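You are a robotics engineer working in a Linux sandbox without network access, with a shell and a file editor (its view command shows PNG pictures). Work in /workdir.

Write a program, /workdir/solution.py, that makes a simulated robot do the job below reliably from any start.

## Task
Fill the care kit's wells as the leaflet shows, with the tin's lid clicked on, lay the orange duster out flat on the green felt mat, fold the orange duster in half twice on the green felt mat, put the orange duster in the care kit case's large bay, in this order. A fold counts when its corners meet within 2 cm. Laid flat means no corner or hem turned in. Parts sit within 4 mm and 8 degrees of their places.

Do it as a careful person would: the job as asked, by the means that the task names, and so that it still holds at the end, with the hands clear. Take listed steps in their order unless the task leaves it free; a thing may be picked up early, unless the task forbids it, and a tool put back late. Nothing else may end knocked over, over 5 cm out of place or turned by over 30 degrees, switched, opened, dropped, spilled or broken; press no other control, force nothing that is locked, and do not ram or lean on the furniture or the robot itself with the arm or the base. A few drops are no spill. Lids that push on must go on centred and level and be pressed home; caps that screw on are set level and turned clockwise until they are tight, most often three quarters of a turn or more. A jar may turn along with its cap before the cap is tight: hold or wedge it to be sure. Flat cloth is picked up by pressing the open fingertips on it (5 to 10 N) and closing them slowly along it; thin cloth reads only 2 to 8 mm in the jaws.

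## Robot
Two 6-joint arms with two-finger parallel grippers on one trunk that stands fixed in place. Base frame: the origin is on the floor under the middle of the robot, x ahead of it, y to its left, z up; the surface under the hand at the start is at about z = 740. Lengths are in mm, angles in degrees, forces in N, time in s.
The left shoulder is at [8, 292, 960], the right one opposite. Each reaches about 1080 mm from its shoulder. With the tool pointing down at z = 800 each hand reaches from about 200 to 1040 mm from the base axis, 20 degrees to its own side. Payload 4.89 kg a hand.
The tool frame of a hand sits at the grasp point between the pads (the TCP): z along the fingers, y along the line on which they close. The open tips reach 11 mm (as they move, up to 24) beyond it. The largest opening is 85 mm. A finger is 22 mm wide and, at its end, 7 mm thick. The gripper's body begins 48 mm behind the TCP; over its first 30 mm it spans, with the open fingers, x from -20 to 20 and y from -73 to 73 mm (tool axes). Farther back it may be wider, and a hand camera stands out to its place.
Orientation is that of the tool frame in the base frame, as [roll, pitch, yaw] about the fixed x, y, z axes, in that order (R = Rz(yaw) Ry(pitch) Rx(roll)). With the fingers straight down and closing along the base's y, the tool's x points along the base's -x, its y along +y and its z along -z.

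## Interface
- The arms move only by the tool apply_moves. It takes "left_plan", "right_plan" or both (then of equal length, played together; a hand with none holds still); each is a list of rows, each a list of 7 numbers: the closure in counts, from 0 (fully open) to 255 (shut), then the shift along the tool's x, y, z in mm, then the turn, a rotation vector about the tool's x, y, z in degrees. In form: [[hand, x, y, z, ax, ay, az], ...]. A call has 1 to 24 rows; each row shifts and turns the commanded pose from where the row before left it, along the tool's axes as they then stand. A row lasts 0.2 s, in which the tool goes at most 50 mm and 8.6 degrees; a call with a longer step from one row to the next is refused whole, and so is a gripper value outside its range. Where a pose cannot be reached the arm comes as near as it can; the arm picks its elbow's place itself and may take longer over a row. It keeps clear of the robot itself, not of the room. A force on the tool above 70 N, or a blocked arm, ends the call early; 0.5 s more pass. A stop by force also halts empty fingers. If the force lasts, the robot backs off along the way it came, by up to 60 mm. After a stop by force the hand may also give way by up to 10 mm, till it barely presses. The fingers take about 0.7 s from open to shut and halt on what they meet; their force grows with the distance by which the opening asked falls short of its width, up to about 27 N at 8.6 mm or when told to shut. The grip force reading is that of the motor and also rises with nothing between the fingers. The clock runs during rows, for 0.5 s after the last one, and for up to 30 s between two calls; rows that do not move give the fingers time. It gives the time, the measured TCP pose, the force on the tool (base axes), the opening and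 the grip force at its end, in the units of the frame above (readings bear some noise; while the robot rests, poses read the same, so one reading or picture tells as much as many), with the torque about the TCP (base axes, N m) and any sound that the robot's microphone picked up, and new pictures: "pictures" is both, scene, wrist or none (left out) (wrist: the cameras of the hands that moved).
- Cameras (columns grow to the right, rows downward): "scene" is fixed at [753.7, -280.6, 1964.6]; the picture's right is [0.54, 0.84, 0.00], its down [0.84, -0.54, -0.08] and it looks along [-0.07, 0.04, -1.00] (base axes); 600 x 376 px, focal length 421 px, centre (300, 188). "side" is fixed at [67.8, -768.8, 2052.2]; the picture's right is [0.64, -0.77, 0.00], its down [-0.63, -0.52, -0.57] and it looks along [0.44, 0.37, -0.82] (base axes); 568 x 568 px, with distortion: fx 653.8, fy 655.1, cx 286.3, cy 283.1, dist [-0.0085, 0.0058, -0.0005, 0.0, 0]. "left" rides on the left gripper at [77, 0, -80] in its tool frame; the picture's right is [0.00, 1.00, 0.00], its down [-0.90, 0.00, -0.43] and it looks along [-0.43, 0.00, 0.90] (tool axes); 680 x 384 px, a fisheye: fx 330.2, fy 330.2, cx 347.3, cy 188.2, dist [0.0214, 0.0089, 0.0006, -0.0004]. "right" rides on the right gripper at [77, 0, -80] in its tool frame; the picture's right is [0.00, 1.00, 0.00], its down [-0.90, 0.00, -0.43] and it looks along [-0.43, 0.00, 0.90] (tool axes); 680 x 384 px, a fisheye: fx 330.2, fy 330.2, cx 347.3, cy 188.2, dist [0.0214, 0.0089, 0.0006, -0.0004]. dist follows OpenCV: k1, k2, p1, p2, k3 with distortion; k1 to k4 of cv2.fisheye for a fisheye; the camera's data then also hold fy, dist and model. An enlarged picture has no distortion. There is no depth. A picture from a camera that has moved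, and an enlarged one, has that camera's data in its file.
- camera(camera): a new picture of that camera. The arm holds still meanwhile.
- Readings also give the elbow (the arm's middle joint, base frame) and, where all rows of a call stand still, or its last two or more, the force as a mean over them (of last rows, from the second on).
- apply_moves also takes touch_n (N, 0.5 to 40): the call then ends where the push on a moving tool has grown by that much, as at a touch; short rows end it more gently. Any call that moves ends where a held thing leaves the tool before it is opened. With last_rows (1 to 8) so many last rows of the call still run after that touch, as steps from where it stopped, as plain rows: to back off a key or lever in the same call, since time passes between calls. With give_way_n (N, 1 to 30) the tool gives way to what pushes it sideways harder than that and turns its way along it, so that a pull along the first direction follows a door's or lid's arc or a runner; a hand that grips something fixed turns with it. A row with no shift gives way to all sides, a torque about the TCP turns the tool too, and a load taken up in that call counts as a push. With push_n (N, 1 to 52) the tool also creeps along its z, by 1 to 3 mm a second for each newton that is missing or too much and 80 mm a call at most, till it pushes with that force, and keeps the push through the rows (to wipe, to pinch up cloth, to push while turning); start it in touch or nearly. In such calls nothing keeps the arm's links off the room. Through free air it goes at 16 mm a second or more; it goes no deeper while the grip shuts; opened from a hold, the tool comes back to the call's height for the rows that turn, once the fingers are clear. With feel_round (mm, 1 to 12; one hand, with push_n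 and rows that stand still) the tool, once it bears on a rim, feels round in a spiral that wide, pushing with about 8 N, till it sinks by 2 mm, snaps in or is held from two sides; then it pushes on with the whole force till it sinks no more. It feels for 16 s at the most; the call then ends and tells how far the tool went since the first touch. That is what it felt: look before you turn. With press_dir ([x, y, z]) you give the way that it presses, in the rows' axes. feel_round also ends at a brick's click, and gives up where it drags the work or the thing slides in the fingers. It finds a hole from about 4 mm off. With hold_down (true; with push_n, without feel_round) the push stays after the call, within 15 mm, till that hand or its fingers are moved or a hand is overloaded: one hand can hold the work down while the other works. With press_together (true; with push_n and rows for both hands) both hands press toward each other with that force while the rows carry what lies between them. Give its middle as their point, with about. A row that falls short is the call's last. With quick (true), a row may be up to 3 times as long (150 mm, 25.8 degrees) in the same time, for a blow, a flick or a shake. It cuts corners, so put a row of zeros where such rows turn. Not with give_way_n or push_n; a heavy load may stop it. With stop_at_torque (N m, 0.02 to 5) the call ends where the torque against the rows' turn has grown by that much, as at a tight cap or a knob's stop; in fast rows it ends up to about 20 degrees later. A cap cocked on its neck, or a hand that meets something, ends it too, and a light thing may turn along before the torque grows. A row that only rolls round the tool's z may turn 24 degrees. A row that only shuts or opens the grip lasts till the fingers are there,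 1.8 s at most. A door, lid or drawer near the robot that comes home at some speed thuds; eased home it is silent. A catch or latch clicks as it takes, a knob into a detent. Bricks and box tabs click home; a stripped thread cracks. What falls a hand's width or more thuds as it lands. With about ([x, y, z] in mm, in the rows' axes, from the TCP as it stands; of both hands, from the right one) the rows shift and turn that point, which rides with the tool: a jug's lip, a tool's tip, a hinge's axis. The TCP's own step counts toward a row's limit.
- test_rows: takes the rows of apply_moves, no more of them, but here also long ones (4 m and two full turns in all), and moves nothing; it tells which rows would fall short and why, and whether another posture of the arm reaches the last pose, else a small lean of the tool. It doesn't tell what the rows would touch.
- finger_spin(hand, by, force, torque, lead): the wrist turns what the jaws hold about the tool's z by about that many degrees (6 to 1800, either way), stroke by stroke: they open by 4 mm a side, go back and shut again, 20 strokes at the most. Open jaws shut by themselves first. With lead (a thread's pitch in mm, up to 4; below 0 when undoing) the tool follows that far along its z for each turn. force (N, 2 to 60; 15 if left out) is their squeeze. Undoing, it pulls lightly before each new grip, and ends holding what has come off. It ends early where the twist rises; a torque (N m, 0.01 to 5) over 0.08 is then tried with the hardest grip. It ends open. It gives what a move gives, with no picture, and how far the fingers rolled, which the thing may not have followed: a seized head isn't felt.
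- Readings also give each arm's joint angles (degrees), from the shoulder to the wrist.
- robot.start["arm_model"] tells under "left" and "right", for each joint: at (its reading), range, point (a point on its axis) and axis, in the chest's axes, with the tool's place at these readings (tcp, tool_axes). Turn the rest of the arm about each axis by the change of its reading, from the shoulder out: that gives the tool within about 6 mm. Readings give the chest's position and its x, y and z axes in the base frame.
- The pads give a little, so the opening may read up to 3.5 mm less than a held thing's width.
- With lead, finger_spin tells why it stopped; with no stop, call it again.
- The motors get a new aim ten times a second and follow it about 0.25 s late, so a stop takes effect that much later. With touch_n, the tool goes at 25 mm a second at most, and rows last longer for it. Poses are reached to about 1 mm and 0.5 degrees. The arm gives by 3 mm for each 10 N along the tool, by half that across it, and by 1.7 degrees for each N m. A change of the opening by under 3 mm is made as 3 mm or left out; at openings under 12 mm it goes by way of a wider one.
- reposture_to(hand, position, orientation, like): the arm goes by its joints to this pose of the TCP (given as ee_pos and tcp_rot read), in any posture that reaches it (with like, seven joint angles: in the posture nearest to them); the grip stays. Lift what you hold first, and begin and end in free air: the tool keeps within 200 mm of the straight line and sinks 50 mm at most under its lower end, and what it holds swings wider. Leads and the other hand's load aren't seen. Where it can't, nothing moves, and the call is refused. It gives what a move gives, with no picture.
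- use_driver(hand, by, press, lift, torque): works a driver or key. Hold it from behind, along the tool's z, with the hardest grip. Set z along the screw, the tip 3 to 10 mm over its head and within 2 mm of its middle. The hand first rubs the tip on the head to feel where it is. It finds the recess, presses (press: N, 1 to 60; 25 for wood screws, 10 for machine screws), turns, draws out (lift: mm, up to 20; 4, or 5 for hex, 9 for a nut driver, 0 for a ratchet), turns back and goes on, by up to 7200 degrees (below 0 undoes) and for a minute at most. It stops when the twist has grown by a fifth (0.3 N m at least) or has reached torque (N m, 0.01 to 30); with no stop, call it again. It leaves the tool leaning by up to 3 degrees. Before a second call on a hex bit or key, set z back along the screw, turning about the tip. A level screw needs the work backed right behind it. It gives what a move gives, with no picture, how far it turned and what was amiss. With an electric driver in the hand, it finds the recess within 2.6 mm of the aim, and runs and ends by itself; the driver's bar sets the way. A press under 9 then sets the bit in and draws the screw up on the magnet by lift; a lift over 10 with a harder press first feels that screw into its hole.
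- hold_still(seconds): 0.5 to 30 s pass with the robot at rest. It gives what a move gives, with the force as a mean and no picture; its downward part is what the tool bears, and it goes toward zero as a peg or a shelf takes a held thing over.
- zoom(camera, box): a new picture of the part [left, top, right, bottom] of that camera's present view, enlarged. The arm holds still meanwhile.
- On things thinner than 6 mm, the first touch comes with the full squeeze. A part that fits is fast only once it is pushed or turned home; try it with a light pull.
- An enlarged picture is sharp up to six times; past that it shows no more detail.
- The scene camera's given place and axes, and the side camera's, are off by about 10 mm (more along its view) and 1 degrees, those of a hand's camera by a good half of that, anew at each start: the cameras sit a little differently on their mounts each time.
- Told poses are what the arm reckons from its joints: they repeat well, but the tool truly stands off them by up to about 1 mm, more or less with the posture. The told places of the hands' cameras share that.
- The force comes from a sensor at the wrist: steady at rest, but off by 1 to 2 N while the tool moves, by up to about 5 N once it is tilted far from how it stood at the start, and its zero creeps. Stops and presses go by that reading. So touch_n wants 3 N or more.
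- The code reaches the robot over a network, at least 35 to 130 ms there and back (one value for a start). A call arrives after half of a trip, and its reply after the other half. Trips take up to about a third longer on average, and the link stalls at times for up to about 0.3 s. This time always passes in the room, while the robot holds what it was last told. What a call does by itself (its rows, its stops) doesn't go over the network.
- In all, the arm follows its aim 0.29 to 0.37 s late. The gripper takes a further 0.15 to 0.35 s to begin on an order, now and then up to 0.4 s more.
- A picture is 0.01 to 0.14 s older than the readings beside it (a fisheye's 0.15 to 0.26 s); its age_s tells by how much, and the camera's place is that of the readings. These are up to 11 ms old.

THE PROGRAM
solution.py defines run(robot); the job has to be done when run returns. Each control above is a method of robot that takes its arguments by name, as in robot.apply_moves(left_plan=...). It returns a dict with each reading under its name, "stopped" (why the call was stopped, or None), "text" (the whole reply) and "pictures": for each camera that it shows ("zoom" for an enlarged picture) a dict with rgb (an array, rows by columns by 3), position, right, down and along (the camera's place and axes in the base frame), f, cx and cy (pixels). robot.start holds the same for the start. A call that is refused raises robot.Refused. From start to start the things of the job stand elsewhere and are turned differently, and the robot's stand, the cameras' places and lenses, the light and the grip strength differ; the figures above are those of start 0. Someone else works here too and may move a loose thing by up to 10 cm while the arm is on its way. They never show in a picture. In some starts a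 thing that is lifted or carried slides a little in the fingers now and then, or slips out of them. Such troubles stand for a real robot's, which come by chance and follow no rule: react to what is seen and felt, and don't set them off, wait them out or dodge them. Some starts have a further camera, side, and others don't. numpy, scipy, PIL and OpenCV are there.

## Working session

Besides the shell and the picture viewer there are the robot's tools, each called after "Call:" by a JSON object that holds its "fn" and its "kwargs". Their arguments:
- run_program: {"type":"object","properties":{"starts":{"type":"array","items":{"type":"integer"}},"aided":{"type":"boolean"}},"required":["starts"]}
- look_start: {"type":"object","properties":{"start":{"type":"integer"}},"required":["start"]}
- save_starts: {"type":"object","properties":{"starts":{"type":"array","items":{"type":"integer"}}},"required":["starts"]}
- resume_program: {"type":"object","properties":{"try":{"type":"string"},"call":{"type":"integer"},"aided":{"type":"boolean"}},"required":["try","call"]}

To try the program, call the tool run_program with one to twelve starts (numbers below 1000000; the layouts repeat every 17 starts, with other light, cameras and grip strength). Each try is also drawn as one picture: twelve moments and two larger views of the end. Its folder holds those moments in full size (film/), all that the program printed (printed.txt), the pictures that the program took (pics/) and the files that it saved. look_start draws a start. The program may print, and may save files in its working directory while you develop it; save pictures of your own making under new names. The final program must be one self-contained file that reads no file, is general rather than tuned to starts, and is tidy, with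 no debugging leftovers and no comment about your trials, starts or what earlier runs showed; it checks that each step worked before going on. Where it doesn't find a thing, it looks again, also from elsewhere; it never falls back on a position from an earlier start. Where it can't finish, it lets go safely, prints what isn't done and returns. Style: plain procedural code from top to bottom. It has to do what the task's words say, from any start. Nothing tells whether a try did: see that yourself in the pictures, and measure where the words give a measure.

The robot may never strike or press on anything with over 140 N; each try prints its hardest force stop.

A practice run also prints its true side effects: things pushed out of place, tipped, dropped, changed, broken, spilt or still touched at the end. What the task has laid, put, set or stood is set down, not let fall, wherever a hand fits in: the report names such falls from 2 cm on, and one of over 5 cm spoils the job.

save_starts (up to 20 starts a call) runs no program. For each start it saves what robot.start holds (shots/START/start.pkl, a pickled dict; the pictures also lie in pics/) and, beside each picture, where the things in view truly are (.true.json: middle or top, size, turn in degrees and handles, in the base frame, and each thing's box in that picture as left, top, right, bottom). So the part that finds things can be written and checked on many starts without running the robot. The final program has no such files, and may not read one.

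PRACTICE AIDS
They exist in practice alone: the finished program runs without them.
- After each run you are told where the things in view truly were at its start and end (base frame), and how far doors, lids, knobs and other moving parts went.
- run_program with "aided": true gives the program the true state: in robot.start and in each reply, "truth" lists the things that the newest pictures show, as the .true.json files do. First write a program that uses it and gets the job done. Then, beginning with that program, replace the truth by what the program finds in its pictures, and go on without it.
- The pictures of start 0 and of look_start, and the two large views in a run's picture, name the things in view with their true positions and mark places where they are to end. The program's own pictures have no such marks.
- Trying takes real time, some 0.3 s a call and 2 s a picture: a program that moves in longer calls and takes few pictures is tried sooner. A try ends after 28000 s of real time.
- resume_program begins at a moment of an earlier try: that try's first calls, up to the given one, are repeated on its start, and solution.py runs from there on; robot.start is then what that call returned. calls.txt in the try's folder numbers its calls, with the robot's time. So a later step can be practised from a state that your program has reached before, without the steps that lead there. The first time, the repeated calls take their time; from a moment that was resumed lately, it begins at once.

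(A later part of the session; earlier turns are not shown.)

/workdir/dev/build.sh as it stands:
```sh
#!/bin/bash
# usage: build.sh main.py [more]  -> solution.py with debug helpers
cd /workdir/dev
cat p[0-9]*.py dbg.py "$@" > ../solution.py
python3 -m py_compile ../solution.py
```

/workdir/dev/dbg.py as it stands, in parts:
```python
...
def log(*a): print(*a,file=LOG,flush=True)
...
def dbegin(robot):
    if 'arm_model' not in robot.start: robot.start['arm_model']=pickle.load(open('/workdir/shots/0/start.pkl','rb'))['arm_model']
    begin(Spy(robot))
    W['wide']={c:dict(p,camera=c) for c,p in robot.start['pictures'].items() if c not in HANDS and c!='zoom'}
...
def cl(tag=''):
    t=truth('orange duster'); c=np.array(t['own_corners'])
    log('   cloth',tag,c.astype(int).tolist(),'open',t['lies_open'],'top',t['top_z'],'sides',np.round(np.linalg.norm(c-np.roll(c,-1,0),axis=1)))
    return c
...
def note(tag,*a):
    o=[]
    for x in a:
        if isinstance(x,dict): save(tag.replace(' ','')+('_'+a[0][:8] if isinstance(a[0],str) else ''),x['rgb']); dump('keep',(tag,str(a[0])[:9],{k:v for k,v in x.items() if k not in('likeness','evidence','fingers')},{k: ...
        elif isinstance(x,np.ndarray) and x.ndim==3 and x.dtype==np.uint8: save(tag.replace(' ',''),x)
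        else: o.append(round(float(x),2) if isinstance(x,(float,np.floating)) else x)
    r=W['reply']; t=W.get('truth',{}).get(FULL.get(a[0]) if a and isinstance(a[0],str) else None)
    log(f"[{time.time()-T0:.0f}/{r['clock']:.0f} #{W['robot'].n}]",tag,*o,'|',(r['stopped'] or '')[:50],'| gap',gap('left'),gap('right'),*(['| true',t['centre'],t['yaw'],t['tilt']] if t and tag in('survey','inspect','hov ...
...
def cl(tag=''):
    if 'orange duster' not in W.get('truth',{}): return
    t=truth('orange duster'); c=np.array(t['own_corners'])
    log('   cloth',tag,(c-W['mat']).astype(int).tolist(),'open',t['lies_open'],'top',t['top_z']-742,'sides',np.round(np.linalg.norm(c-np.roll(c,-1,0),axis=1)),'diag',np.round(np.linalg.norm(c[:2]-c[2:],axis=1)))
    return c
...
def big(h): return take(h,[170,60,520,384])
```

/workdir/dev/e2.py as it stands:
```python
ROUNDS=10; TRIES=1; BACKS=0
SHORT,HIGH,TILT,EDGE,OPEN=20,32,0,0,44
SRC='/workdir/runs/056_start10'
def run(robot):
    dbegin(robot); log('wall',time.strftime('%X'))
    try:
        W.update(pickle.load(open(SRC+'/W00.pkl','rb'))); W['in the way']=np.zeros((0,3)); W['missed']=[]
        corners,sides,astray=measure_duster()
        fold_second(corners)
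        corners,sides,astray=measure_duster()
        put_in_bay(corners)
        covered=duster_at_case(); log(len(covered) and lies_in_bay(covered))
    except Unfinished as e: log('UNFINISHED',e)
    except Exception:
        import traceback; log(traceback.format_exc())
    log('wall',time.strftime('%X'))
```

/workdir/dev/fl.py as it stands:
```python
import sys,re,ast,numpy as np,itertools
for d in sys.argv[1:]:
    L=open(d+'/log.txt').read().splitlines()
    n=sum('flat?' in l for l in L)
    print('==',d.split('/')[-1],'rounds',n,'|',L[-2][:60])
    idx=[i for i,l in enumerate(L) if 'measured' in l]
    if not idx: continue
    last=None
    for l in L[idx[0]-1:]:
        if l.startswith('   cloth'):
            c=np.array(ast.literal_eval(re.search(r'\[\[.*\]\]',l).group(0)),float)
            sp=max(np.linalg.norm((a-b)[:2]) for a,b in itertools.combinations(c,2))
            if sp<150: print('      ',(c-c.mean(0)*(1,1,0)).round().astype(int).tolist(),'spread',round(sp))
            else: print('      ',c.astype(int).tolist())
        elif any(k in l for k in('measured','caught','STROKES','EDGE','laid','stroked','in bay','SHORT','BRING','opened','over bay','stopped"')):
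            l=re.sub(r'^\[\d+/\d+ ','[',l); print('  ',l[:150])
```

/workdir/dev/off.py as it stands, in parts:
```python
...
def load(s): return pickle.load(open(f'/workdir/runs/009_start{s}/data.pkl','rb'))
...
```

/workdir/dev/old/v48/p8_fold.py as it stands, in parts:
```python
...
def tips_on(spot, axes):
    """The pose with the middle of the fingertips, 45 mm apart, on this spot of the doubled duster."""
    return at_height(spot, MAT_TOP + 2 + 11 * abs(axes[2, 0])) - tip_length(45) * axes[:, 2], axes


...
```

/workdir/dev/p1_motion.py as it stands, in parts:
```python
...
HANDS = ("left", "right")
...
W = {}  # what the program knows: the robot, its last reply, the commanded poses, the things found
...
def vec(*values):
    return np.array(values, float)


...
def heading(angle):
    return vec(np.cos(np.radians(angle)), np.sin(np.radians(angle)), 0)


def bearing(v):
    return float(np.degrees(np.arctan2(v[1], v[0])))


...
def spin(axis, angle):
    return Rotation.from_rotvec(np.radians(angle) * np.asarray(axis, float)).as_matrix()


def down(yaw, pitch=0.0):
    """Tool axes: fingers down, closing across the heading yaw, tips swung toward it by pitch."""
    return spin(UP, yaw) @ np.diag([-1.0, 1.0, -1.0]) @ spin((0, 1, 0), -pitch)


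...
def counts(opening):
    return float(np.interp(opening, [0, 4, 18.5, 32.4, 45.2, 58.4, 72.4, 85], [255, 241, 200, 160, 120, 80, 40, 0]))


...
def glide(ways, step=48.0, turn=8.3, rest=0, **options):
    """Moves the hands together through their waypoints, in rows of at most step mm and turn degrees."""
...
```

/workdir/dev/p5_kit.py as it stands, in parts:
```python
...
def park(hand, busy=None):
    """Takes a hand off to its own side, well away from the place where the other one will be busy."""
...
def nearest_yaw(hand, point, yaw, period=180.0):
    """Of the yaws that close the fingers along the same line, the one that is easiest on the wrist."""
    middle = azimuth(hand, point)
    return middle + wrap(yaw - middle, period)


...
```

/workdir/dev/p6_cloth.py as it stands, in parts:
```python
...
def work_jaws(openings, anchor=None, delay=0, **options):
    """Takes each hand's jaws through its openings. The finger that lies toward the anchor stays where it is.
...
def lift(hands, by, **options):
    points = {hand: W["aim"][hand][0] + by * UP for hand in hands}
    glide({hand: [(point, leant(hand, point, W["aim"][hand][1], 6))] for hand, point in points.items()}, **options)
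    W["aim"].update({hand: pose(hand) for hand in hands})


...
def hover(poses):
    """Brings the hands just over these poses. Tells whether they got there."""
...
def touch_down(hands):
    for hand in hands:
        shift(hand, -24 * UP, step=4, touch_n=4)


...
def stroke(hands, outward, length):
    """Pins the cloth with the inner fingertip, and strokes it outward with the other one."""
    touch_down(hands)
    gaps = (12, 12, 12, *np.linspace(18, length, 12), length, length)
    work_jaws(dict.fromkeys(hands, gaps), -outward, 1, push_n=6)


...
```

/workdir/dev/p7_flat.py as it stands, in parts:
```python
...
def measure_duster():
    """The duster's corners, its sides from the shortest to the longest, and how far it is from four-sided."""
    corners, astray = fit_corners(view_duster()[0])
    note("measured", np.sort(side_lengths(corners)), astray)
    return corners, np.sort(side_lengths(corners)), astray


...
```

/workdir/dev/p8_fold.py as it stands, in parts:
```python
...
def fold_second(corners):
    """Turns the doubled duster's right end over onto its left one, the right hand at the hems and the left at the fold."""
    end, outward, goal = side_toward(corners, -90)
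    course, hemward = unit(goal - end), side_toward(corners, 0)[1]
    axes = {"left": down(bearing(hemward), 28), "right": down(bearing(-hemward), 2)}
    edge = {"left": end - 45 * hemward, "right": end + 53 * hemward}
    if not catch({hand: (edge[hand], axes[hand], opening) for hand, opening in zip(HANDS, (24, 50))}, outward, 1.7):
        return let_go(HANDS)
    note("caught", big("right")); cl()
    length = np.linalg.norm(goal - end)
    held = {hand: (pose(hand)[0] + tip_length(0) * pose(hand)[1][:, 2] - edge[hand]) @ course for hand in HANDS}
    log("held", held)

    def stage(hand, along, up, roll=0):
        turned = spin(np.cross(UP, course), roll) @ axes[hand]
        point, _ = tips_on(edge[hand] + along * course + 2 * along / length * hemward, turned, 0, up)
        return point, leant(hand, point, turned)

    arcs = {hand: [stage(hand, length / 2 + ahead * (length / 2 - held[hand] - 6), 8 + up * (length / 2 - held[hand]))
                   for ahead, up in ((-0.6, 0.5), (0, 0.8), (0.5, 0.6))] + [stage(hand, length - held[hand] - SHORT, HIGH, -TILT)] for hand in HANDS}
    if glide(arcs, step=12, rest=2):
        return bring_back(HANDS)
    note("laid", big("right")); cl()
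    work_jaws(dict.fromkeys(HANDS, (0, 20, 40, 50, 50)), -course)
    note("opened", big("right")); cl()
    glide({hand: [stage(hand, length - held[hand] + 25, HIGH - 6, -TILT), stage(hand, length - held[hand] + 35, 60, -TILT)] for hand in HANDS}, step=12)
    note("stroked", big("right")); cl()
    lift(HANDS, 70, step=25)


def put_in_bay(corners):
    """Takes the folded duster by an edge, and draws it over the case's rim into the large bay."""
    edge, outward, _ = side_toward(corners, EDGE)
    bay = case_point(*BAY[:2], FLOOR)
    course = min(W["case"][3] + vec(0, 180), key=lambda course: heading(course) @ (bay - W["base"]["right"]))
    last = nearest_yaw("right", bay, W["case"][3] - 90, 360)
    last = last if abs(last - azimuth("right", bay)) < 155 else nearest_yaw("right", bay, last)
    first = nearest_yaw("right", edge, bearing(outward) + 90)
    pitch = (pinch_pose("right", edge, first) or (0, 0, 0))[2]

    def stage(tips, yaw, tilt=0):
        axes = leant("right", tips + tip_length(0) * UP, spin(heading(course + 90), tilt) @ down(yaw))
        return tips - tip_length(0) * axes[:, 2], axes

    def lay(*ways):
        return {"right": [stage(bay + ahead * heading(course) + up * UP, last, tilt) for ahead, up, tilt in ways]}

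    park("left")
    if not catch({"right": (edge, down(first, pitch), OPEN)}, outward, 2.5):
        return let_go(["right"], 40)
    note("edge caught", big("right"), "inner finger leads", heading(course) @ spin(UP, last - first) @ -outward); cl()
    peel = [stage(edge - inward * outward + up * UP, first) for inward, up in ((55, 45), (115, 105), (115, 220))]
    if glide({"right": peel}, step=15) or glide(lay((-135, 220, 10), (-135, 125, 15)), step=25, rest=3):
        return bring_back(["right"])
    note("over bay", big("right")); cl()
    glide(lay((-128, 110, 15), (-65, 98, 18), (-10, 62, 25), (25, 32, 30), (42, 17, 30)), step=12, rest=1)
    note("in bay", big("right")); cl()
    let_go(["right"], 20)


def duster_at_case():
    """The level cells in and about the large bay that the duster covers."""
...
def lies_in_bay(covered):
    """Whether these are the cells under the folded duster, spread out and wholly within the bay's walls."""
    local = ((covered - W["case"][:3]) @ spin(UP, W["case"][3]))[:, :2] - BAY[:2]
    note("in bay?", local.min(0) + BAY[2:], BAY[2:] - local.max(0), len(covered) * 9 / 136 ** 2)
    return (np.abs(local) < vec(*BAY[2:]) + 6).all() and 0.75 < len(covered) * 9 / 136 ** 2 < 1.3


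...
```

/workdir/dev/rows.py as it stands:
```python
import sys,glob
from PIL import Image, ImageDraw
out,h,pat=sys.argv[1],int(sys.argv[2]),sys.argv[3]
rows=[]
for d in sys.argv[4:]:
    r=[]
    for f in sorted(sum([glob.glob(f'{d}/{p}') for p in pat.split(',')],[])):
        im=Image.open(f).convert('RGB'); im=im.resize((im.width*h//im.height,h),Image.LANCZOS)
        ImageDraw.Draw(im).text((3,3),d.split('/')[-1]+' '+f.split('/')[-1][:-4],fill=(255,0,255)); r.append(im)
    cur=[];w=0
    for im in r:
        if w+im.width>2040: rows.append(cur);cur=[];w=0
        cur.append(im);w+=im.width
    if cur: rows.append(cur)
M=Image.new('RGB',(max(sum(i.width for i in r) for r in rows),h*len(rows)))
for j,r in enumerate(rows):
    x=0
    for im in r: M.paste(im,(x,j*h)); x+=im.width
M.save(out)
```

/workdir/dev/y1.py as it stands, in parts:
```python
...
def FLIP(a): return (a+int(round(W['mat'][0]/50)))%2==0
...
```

View /workdir/pics/a.png

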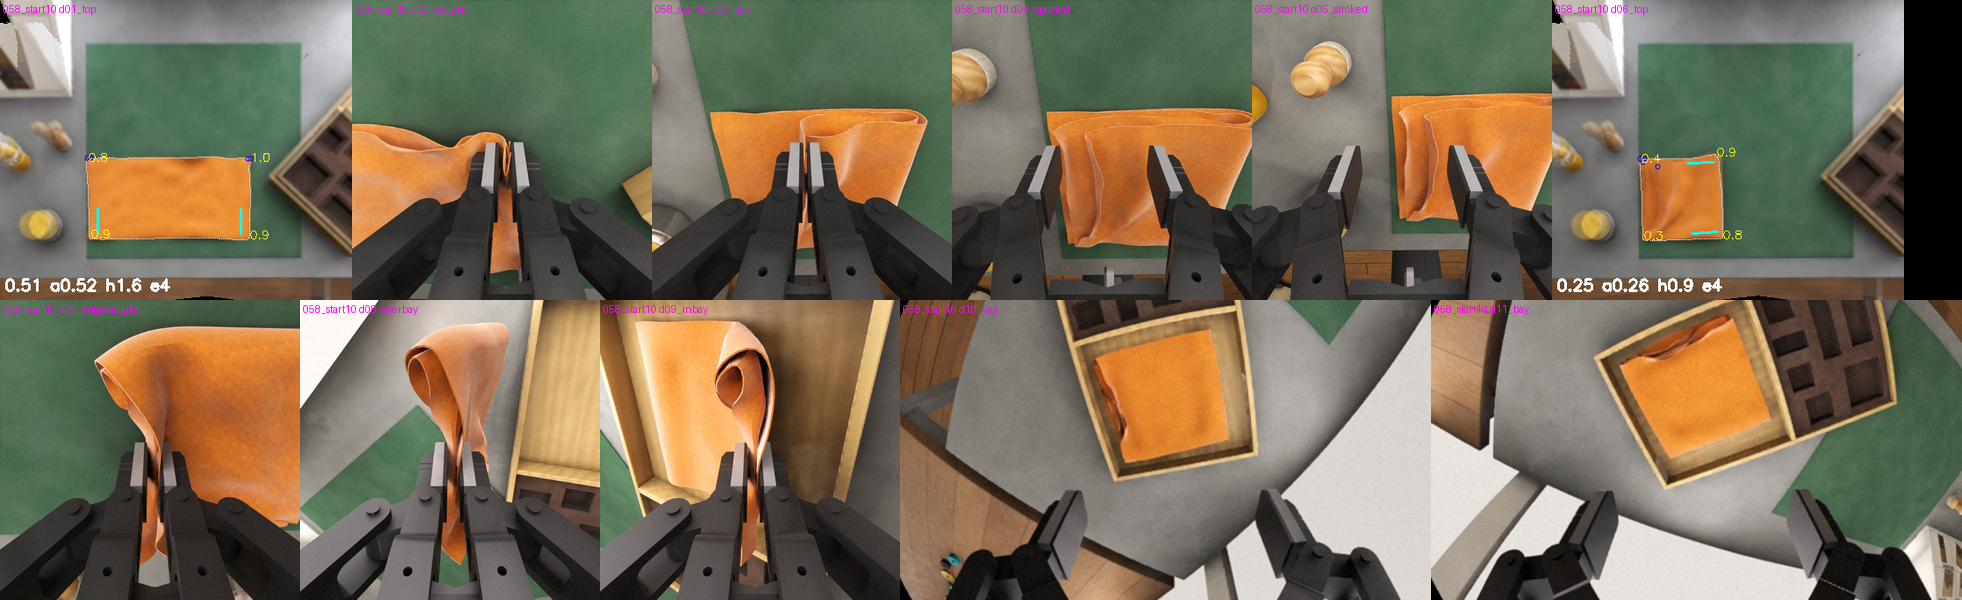

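```bash
cd /workdir/dev; python3 - <<'EOF'
s=open('p8_fold.py').read()
s=s.replace("zip(HANDS, (24, 50))","zip(HANDS, (24, OPEN2))")
s=s.replace('''    first = nearest_yaw("right", edge, bearing(outward) + 90)
''','''    first = nearest_yaw("right", edge, bearing(outward) + 90 * FLIP * np.sign(heading(course) @ heading(last + 90)), 360)
''')
open('p8_fold.py','w').write(s)
s=open('e2.py').read()
s=s.replace("SHORT,HIGH,TILT,EDGE,OPEN=20,32,0,0,44","SHORT,HIGH,TILT,EDGE,OPEN,OPEN2,FLIP=20,32,0,0,34,30,1")
s=s.replace("        put_in_bay(corners)\n","""        k=corners[np.argmax(corners@vec(1,1,0))]
        W['grip']['right']=counts(12)
        hover({'right':tips_on(k+vec(-14,-60,0),down(180),12,4)}); stroke(['right'],vec(0,1,0),58); note('stroked',big('right')); cl()
        W['reply']=W['robot'].hold_still(seconds=10); lift(['right'],40,step=10); note('stroked',big('right')); cl()
        W['reply']=W['robot'].hold_still(seconds=5)
        corners,sides,astray=measure_duster()
        put_in_bay(corners)
""")
open('e2.py','w').write(s)
EOF
./build.sh e2.py
```

```text
(no output)
```

Call:
{"fn": "resume_program", "kwargs": {"try": "056_start10", "call": 122, "aided": true}}

```text
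start 10: the program ran to its end; ended at 366 s after 55 calls; force stops 0; side effects: none; picture: runs/059_start10/film.png
truly, at the start (base frame, mm): care kit case middle [774.0, -441.0, 754.0], turned -133.0 degrees; beeswax tin middle [638.0, 117.0, 755.0], turned -140.0 degrees; buffing brush middle [638.0, 256.0, 755.0], turned -159.0 degrees; leather oil bottle middle [751.0, 167.0, 778.0], turned -119.0 degrees; leather dye bottle middle [588.0, 321.0, 774.0], turned 49.0 degrees; wool dauber middle [782.0, 95.0, 766.0], turned 107.0 degrees; edge slicker middle [774.0, 376.0, 754.0], turned 168.0 degrees; suede eraser middle [781.0, 250.0, 757.0], turned -100.0 degrees; beeswax tin lid middle [663.0, 368.0, 744.0], turned 63.0 degrees; orange duster middle [706.0, -17.0, 761.0], its own corners [[618.0, 4.0, 760.0], [690.0, -18.0, 743.0], [696.0, -79.0, 743.0], [722.0, 78.0, 741.0]], 25% lying open; green felt mat top [770.0, -130.0, 742.0], turned -90.0 degrees; care kit case's large bay top [831.0, -494.0, 747.0], turned -133.0 degrees
truly, at the end (base frame, mm): care kit case middle [774.0, -441.0, 754.0], turned -133.0 degrees; beeswax tin middle [638.0, 117.0, 755.0], turned -140.0 degrees; buffing brush middle [638.0, 256.0, 755.0], turned -159.0 degrees; leather oil bottle middle [751.0, 167.0, 778.0], turned -119.0 degrees; leather dye bottle middle [588.0, 321.0, 774.0], turned 49.0 degrees; wool dauber middle [782.0, 95.0, 766.0], turned 107.0 degrees; edge slicker middle [774.0, 376.0, 754.0], turned 168.0 degrees; suede eraser middle [781.0, 250.0, 757.0], turned -100.0 degrees; beeswax tin lid middle [663.0, 368.0, 744.0], turned 63.0 degrees; orange duster middle [866.0, -481.0, 762.0], its own corners [[920.0, -403.0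, 741.0], [854.0, -487.0, 763.0], [806.0, -543.0, 747.0], [936.0, -484.0, 747.0]], 25% lying open; green felt mat top [770.0, -130.0, 742.0], turned -90.0 degrees; care kit case's large bay top [831.0, -494.0, 747.0], turned -133.0 degrees; kit leaflet middle [956.0, 290.0, 873.0], turned -90.0 degrees
```

```bash
cd /workdir; python3 dev/fl.py runs/059*; python3 dev/rows.py pics/a.png 270 'd*.png' runs/059*
```

```text
== 059_start10 rounds 0 | False
       [[-13, 182, 1], [-13, 175, 2], [-15, -97, 5], [-15, -92, 1]]
   [#4] measured [137.1 138.2 273.8 279.1] 4.13 |  | gap 85.2 85.2
   [#10] SHORT left [-133.1  -77.7   28.4] [ 0.4  2.4 -8.3] 0.8 [] |  | gap 3.7 1.9
   [#11] caught |  | gap 3.7 1.9
       [[-13, 181, 1], [-12, 172, 1], [-15, -70, 4], [-19, -90, 1]]
   [#14] laid |  | gap 1.6 1.9
       [[-13, 181, 1], [-12, 172, 1], [-14, 134, 32], [-117, 30, 11]]
   [#16] opened |  | gap 49.6 50.5
       [[-13, 181, 1], [-12, 172, 1], [-11, 183, 14], [-118, 34, 17]]
   [#18] stroked |  | gap 49.6 50.5
       [[-13, 181, 1], [-12, 172, 1], [-11, 183, 14], [-118, 34, 17]]
       [[-13, 181, 1], [-12, 172, 1], [-11, 183, 14], [-118, 34, 17]]
   [#23] measured [124.6 139.  140.6 141.1] 9.53 |  | gap 85.2 85.2
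   [#24] SHORT right [-55.8  56.  200.8] [-28.9 -71.2 104.5] 53.2 ['right hand out of reach, approached as far as the arm can: row 16 (row 16: the arm wo
   [#25] SHORT right [-55.3  55.6 198.3] [ 0.5 -0.4 21.5] 0.14 ['right hand out of reach, approached as far as the arm can: row 2 (row 2: the arm would m
   [#27] stroked |  | gap 85.2 12.1
       [[-13, 181, 1], [-12, 172, 1], [-11, 183, 14], [-118, 34, 17]]
   [#29] SHORT right [-55.5  55.6 225.3] [ -0.2   0.  -13. ] 0.1 ['right hand out of reach, approached as far as the arm can: row 4 (row 4: the arm would
   [#30] stroked |  | gap 85.2 58.0
       [[-13, 181, 1], [-12, 172, 1], [-11, 183, 14], [-118, 34, 17]]
       [[-13, 181, 1], [-12, 172, 1], [-11, 183, 14], [-118, 34, 17]]
   [#35] measured [126.6 138.8 139.7 140.8] 10.1 |  | gap 85.2 84.9
   [#40] SHORT right [-39.4 116.4  28.7] [-1.9 -0.8 -6.7] 0.51 [] |  | gap 85.2 2.8
   [#41] edge caught inner finger leads 1.0 |  | gap 85.2 2.8
       [[-13, 181, 1], [-19, 156, 4], [-10, 175, 15], [-116, 36, 19]]
   [#45] over bay |  | gap 85.2 2.5
       [[34, 36, 16], [29, 16, 83], [-71, 34, 144], [8, -86, 30]] spread 144
   [#47] in bay |  | gap 85.2 2.5
       [[151, -273, -1], [83, -357, 23], [35, -413, 10], [166, -354, 5]]
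       [[150, -273, -1], [84, -357, 21], [36, -413, 5], [166, -354, 5]]
   [#55] in bay? [-11.4  31.9] [31.4 20.6] 0.62 |  | gap 85.2 85.2
```

View /workdir/pics/a.png

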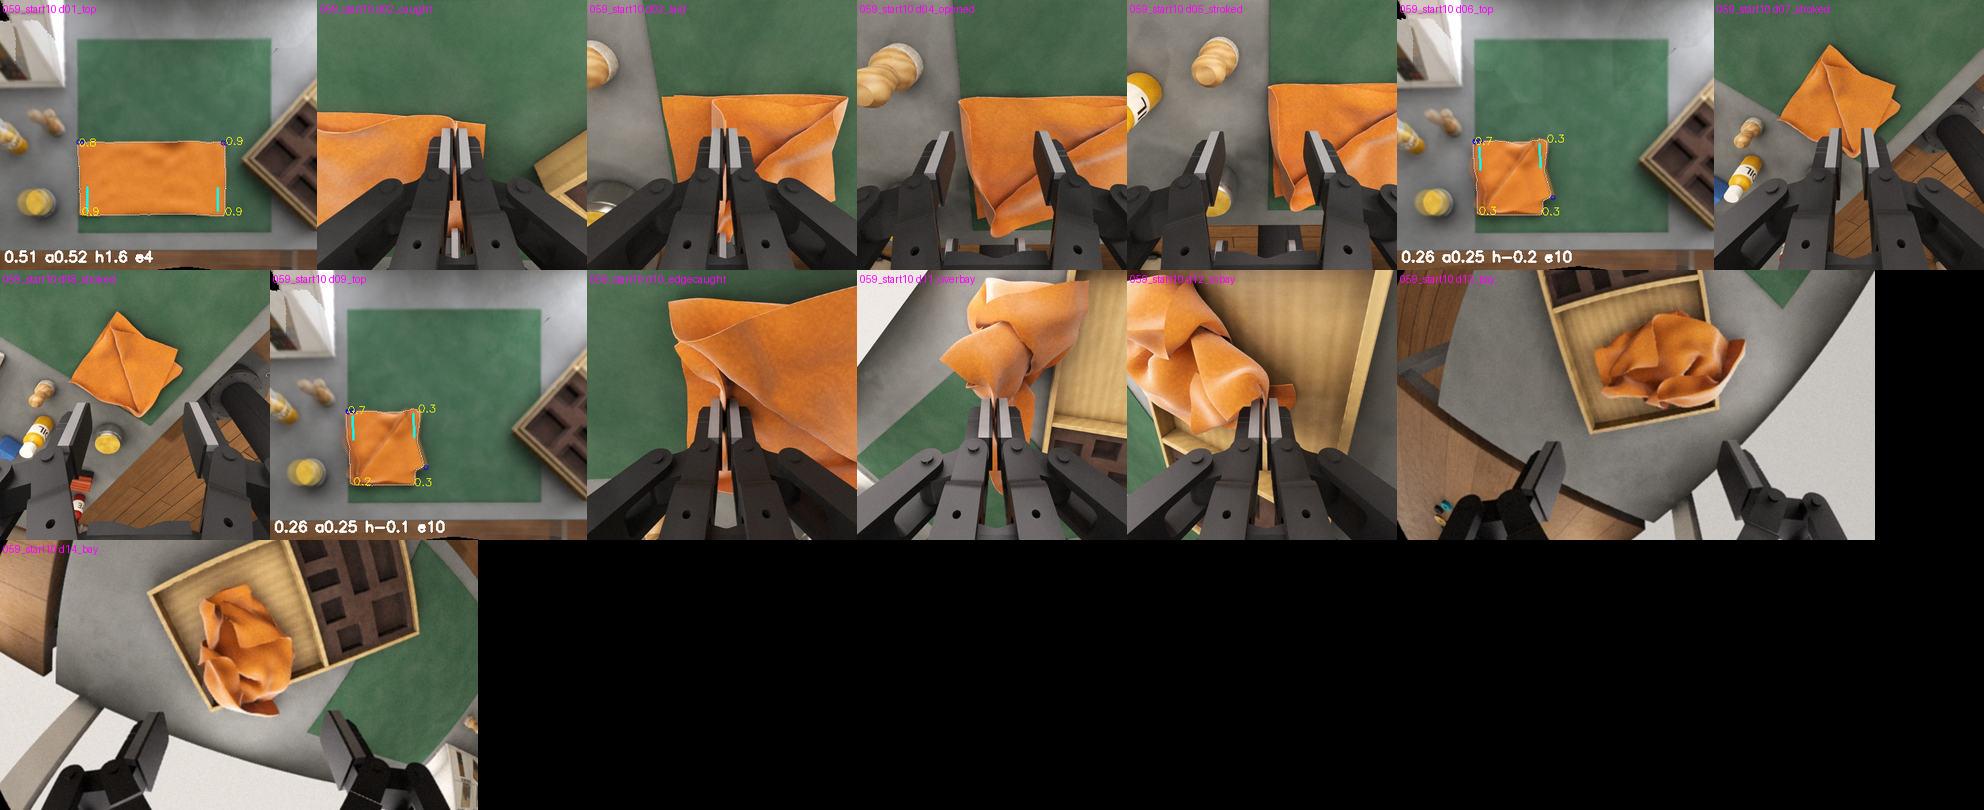

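```bash
cd /workdir/dev; cat > e2.py <<'EOF'
ROUNDS=10; TRIES=1; BACKS=0
SHORT,HIGH,TILT,EDGE,OPEN,OPEN2,FLIP=20,32,0,0,50,50,-1
SRC='/workdir/runs/056_start10'
def run(robot):
    dbegin(robot); log('wall',time.strftime('%X'))
    try:
        W.update(pickle.load(open(SRC+'/W00.pkl','rb'))); W['in the way']=np.zeros((0,3)); W['missed']=[]
        corners,sides,astray=measure_duster()
        k=corners[np.argmax(corners@vec(1,1,0))]
        fold_second(corners)
        park('left')
        def after():
            cl(); lift(['right'],30,step=10); W['reply']=W['robot'].hold_still(seconds=1); note('stroked',big('right')); cl()
        W['grip']['right']=counts(12)
        glide({'right':[tips_on(k+vec(-15,-82,0),spin((-1,0,0),-2)@down(180),12,up) for up in (60,15)]}); stroke(['right'],vec(0,1,0),85); after()
        W['grip']['right']=counts(6)
        glide({'right':[tips_on(k+vec(-15,-40,0),down(180),6,30),tips_on(k+vec(-15,-40,0),down(180),6,9),tips_on(k+vec(-15,-18,0),down(180),6,8)]},step=8)
        touch_down(['right']); work_jaws({'right':[6]*24},push_n=25); work_jaws({'right':[6]*24},push_n=25); after()
        W['grip']['right']=counts(12)
        glide({'right':[tips_on(k+vec(-15,-72,0),spin((-1,0,0),0.3)@down(180),12,up) for up in (40,40,15)]}); stroke(['right'],vec(0,1,0),72); after()
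        corners,sides,astray=measure_duster()
        put_in_bay(corners)
        covered=duster_at_case(); log(len(covered) and lies_in_bay(covered))
    except Unfinished as e: log('UNFINISHED',e)
    except Exception:
        import traceback; log(traceback.format_exc())
    log('wall',time.strftime('%X'))
EOF
./build.sh e2.py
```

```text
(no output)
```

Call:
{"fn": "resume_program", "kwargs": {"try": "056_start10", "call": 122, "aided": true}}

```text
start 10: the program ran to its end; ended at 381 s after 64 calls; force stops 0; side effects: none; picture: runs/060_start10/film.png
truly, at the start (base frame, mm): care kit case middle [774.0, -441.0, 754.0], turned -133.0 degrees; beeswax tin middle [638.0, 117.0, 755.0], turned -140.0 degrees; buffing brush middle [638.0, 256.0, 755.0], turned -159.0 degrees; leather oil bottle middle [751.0, 167.0, 778.0], turned -119.0 degrees; leather dye bottle middle [588.0, 321.0, 774.0], turned 49.0 degrees; wool dauber middle [782.0, 95.0, 766.0], turned 107.0 degrees; edge slicker middle [774.0, 376.0, 754.0], turned 168.0 degrees; suede eraser middle [781.0, 250.0, 757.0], turned -100.0 degrees; beeswax tin lid middle [663.0, 368.0, 744.0], turned 63.0 degrees; orange duster middle [706.0, -17.0, 761.0], its own corners [[618.0, 4.0, 760.0], [690.0, -18.0, 743.0], [696.0, -79.0, 743.0], [722.0, 78.0, 741.0]], 25% lying open; green felt mat top [770.0, -130.0, 742.0], turned -90.0 degrees; care kit case's large bay top [831.0, -494.0, 747.0], turned -133.0 degrees
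truly, at the end (base frame, mm): care kit case middle [774.0, -441.0, 754.0], turned -133.0 degrees; beeswax tin middle [638.0, 117.0, 755.0], turned -140.0 degrees; buffing brush middle [638.0, 256.0, 755.0], turned -159.0 degrees; leather oil bottle middle [751.0, 167.0, 778.0], turned -119.0 degrees; leather dye bottle middle [588.0, 321.0, 774.0], turned 49.0 degrees; wool dauber middle [782.0, 95.0, 766.0], turned 107.0 degrees; edge slicker middle [774.0, 376.0, 754.0], turned 168.0 degrees; suede eraser middle [781.0, 250.0, 757.0], turned -100.0 degrees; beeswax tin lid middle [663.0, 368.0, 744.0], turned 63.0 degrees; orange duster middle [826.0, -490.0, 756.0], its own corners [[888.0, -548.0, 747.0], [843.0, -538.0, 748.0], [829.0, -580.0, 747.0], [825.0, -586.0, 754.0]], 26% lying open; green felt mat top [770.0, -130.0, 742.0], turned -90.0 degrees; care kit case's large bay top [831.0, -494.0, 747.0], turned -133.0 degrees; kit leaflet middle [956.0, 290.0, 873.0], turned -90.0 degrees
```

```bash
cd /workdir; python3 dev/fl.py runs/060*; python3 dev/rows.py pics/a.png 270 'd*.png' runs/060*
```

```text
== 060_start10 rounds 0 | True
       [[-13, 182, 1], [-13, 175, 2], [-15, -97, 5], [-15, -92, 1]]
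   [#4] measured [137.5 137.8 273.9 278.8] 4.17 |  | gap 85.2 85.2
   [#10] SHORT left [-131.6  -77.9   28.3] [ 0.5  2.4 -8.2] 0.57 [] |  | gap 1.6 6.8
   [#11] caught |  | gap 1.6 6.8
       [[-15, 179, 1], [-14, 171, 1], [-19, -53, 16], [-20, -51, 3]]
   [#14] laid |  | gap 1.6 2.5
       [[1, 35, 1], [2, 26, 1], [0, -30, 43], [-3, -30, 31]] spread 65
   [#16] opened |  | gap 49.6 49.9
       [[-1, 15, 1], [0, 7, 1], [4, -1, 17], [-2, -22, 17]] spread 37
   [#18] stroked |  | gap 49.6 49.9
       [[-1, 15, 1], [0, 7, 1], [4, -1, 17], [-2, -22, 17]] spread 37
   [#20] SHORT left [-137.5  195.6  158. ] [-0.1  0.2  0. ] 5.01 ['left hand out of reach, approached as far as the arm can: row 4 (row 4: the arm would 
       [[-3, 13, 1], [-2, 5, 1], [3, 0, 13], [1, -17, 15]] spread 30
   [#27] stroked |  | gap 49.6 85.2
       [[-3, 12, 1], [-2, 4, 1], [3, 0, 13], [1, -16, 15]] spread 29
       [[-3, 7, 0], [-2, 0, 1], [4, 0, 2], [0, -6, 7]] spread 13
   [#32] SHORT right [-29.6 164.7  43.6] [ -0.1  -0.5 -12.6] 0.22 [] |  | gap 49.6 7.1
   [#34] stroked |  | gap 49.6 7.1
       [[-3, 9, 1], [-2, 2, 1], [3, -1, 12], [1, -10, 15]] spread 19
       [[-4, 4, 0], [-2, -4, 1], [4, 0, 1], [2, 0, 2]] spread 8
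   [#40] stroked |  | gap 49.6 71.3
       [[-3, 6, 1], [-2, -1, 2], [4, 0, 11], [2, -4, 14]] spread 11
       [[-3, 6, 1], [-2, -1, 2], [4, 0, 11], [2, -4, 14]] spread 11
   [#44] measured [132.2 135.3 142.7 143.4] 5.29 |  | gap 85.2 85.2
   [#49] SHORT right [-53.2 112.4  29.1] [-2.2 -0.3 -6.6] 0.51 [] |  | gap 85.2 3.7
   [#50] edge caught inner finger leads -1.0 |  | gap 85.2 3.7
       [[6, 19, 1], [0, -1, 3], [2, -8, 24], [-10, -9, 38]] spread 32
   [#54] over bay |  | gap 85.2 2.8
       [[-25, 2, 11], [-9, 7, 96], [4, -8, 137], [29, -2, 158]] spread 54
   [#56] in bay |  | gap 85.2 2.8
       [[46, 11, 5], [1, 21, 6], [-21, -15, 5], [-25, -16, 41]] spread 76
       [[42, 15, 5], [-3, 25, 6], [-17, -17, 5], [-21, -23, 12]] spread 74
   [#64] in bay? [-5.6 -0.7] [ 5.7 12.8] 0.99 |  | gap 85.2 85.2
```

View /workdir/pics/a.png

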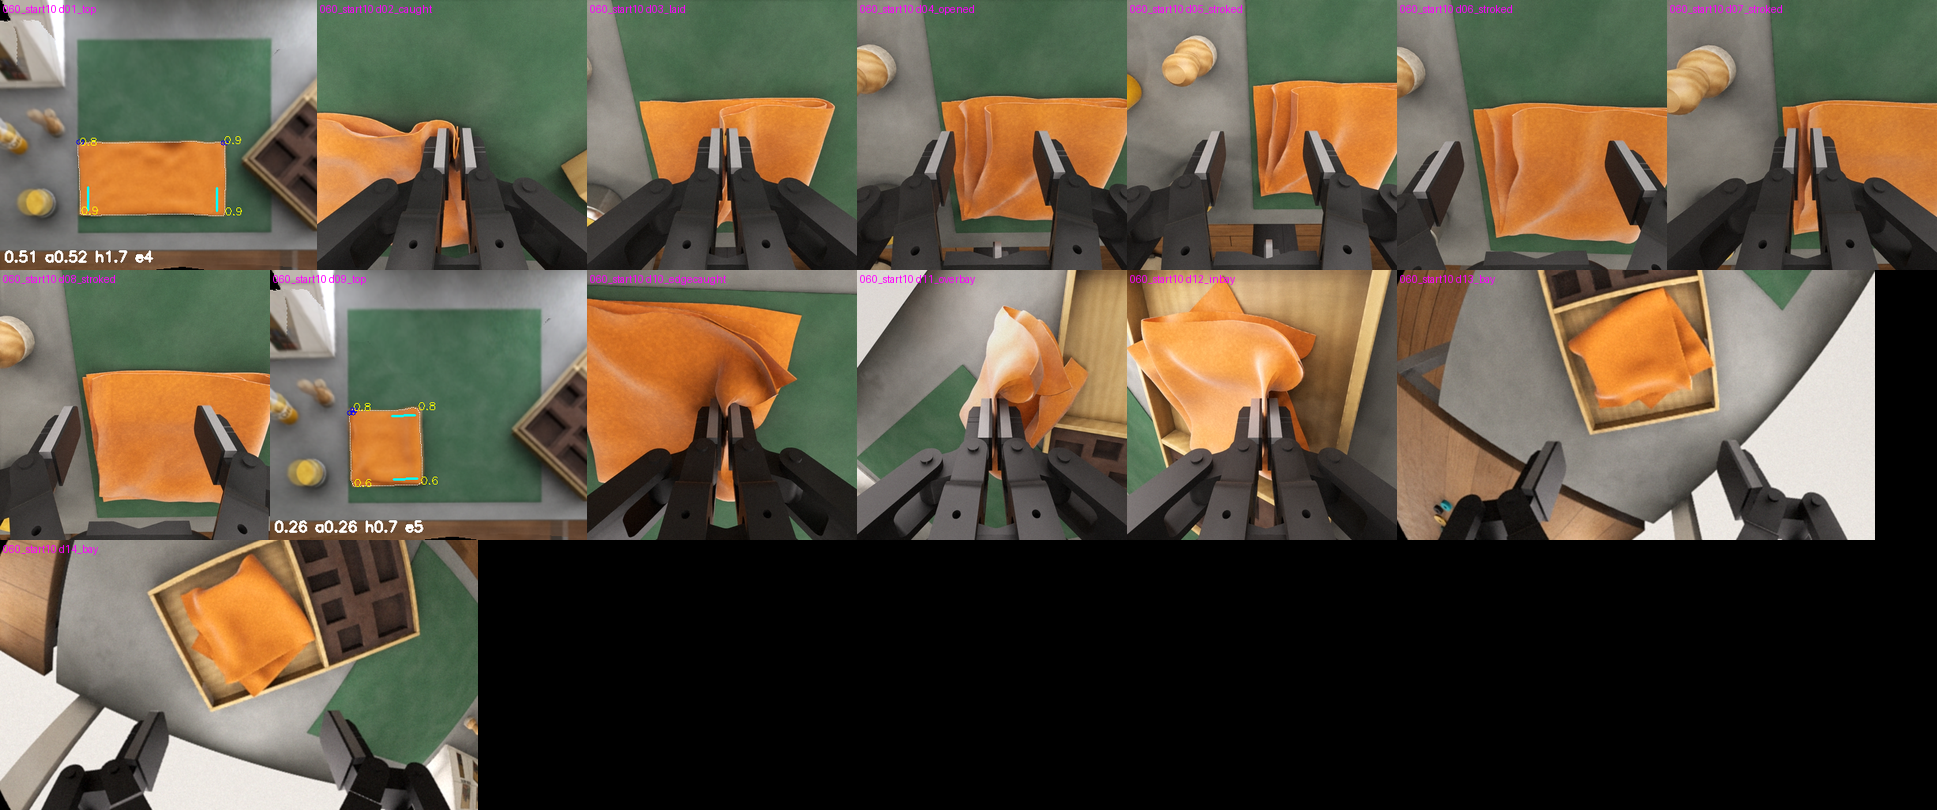

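```bash
cd /workdir; python3 dev/rows.py pics/a.png 170 'd*top.png' runs/056_start{3,5,13}; for s in 3 5 13; do echo == $s; grep "corner\|hem\|stretch\|ahead\|BRING\|SHORT\|gathered" runs/056_start$s/log.txt | sed -e 's/^\[[^]]*\] //' -e 's/gathered.*| gap/G/' -e 's/|.*//' | cut -c1-90| tr '\n' ';' | sed 's/hem /\nhem /g'; echo; done
```

```text
== 3

hem -0.1 ;corner right 0.94 ;G 85.3 2.2;
hem 0.08 ;G 2.5 1.4;stretch 51.84 -1.0 212.89 313.0 ;ahead 1824 ;
hem -0.05 ;G 6.1 2.2;stretch -39.28 -1.0 115.85 114.8 ;ahead 16208 ;
hem -0.13 ;G 3.2 9.4;stretch 82.62 -1.0 113.72 118.72 ;ahead 18256 ;
hem -0.75 ;corner right 0.37 ;G 85.3 7.9;
hem -0.46 ;G 2.2 7.9;stretch 73.13 -1.0 241.48 274.4 ;ahead 3680 ;
hem -0.61 ;G 2.9 3.6;stretch 2.86 1.0 227.16 245.8 ;ahead 4112 ;
hem -0.73 ;G 2.9 3.2;stretch -38.45 -1.0 115.32 115.6 ;ahead 16720 ;
hem -0.68 ;G 2.5 2.2;stretch -77.35 1.0 191.4 201.4 ;ahead 9632 ;
hem -0.62 ;corner right 0.39 ;G 85.3 2.5;
== 5

hem -0.75 ;corner right 0.64 ;G 85.2 8.0;
hem -0.48 ;corner right 0.53 ;G 85.2 6.8;
hem 0.36 ;G 3.6 4.0;stretch 44.06 -1.0 210.18 255.21 ;ahead 3200 ;
hem 0.48 ;G 3.6 7.6;stretch 24.74 -1.0 211.27 234.41 ;ahead 6096 ;
hem 0.31 ;G 6.0 0.0;
hem -0.73 ;corner right 0.28 ;G 85.2 6.4;
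hem -0.15 ;G 4.0 3.6;stretch 49.42 -1.0 114.7 113.7 ;ahead 7008 ;
hem -1.07 ;corner right 0.25 ;G 85.2 2.8;
hem -0.38 ;G 2.4 7.2;stretch 77.23 1.0 234.53 260.2 ;ahead 80 ;SHORT right [-149.1  -97.3   98.1] [-1.2 -1.1 -6.6] 0.42 [] ;
hem -0.9 ;corner right 0.43 ;G 85.2 1.6;
== 13

hem -0.75 ;corner right 0.47 ;G 85.2 5.6;SHORT right [ 60.5 -31.1  97. ] [-0.7  0.5 -6.6] 0.5 [] ;
hem 0.02 ;G 2.4 2.0;stretch -8.65 1.0 168.83 205.51 ;ahead 32816 ;
hem 1.37 ;G 8.4 2.4;SHORT left [78.5 64.3 84.3] [ 188.5  -93.8 -232.8] 88.69 ['left hand out of reach, approac;BRING BACK ;SHORT left [78.2 64.8 94.9] [  -0.3    0.5 -223.1] 11.32 ['left hand out of reach, approac;SHORT left [73.8 65.7 98.9] [ 223.8  -49.3 -219.1] 15.53 ['left hand out of reach, approac;
hem -9 ;corner right 0.54 ;G 85.2 4.8;
hem -0.18 ;G 9.2 0.0;
hem -0.71 ;SHORT left [-177.4  -39.1   96.1] [-26.   -1.1  60.6] 0.28 ['left hand out of reach, appro;SHORT left [-177.4  -39.1  111.1] [  0.   -0.  -55.1] 0.0 ['right hand out of reach, appro;SHORT left [-178.2  -39.2  131.8] [ -0.8  -0.1 -26.2] 0.1 ['right hand out of reach, appro;
hem -1.05 ;corner right 0.02 ;G 84.8 2.8;
hem -1.56 ;corner right 0.28 ;G 84.8 7.2;
hem -1.44 ;corner right 0.63 ;G 84.8 2.0;
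hem 0.35 ;G 2.4 0.0;
```

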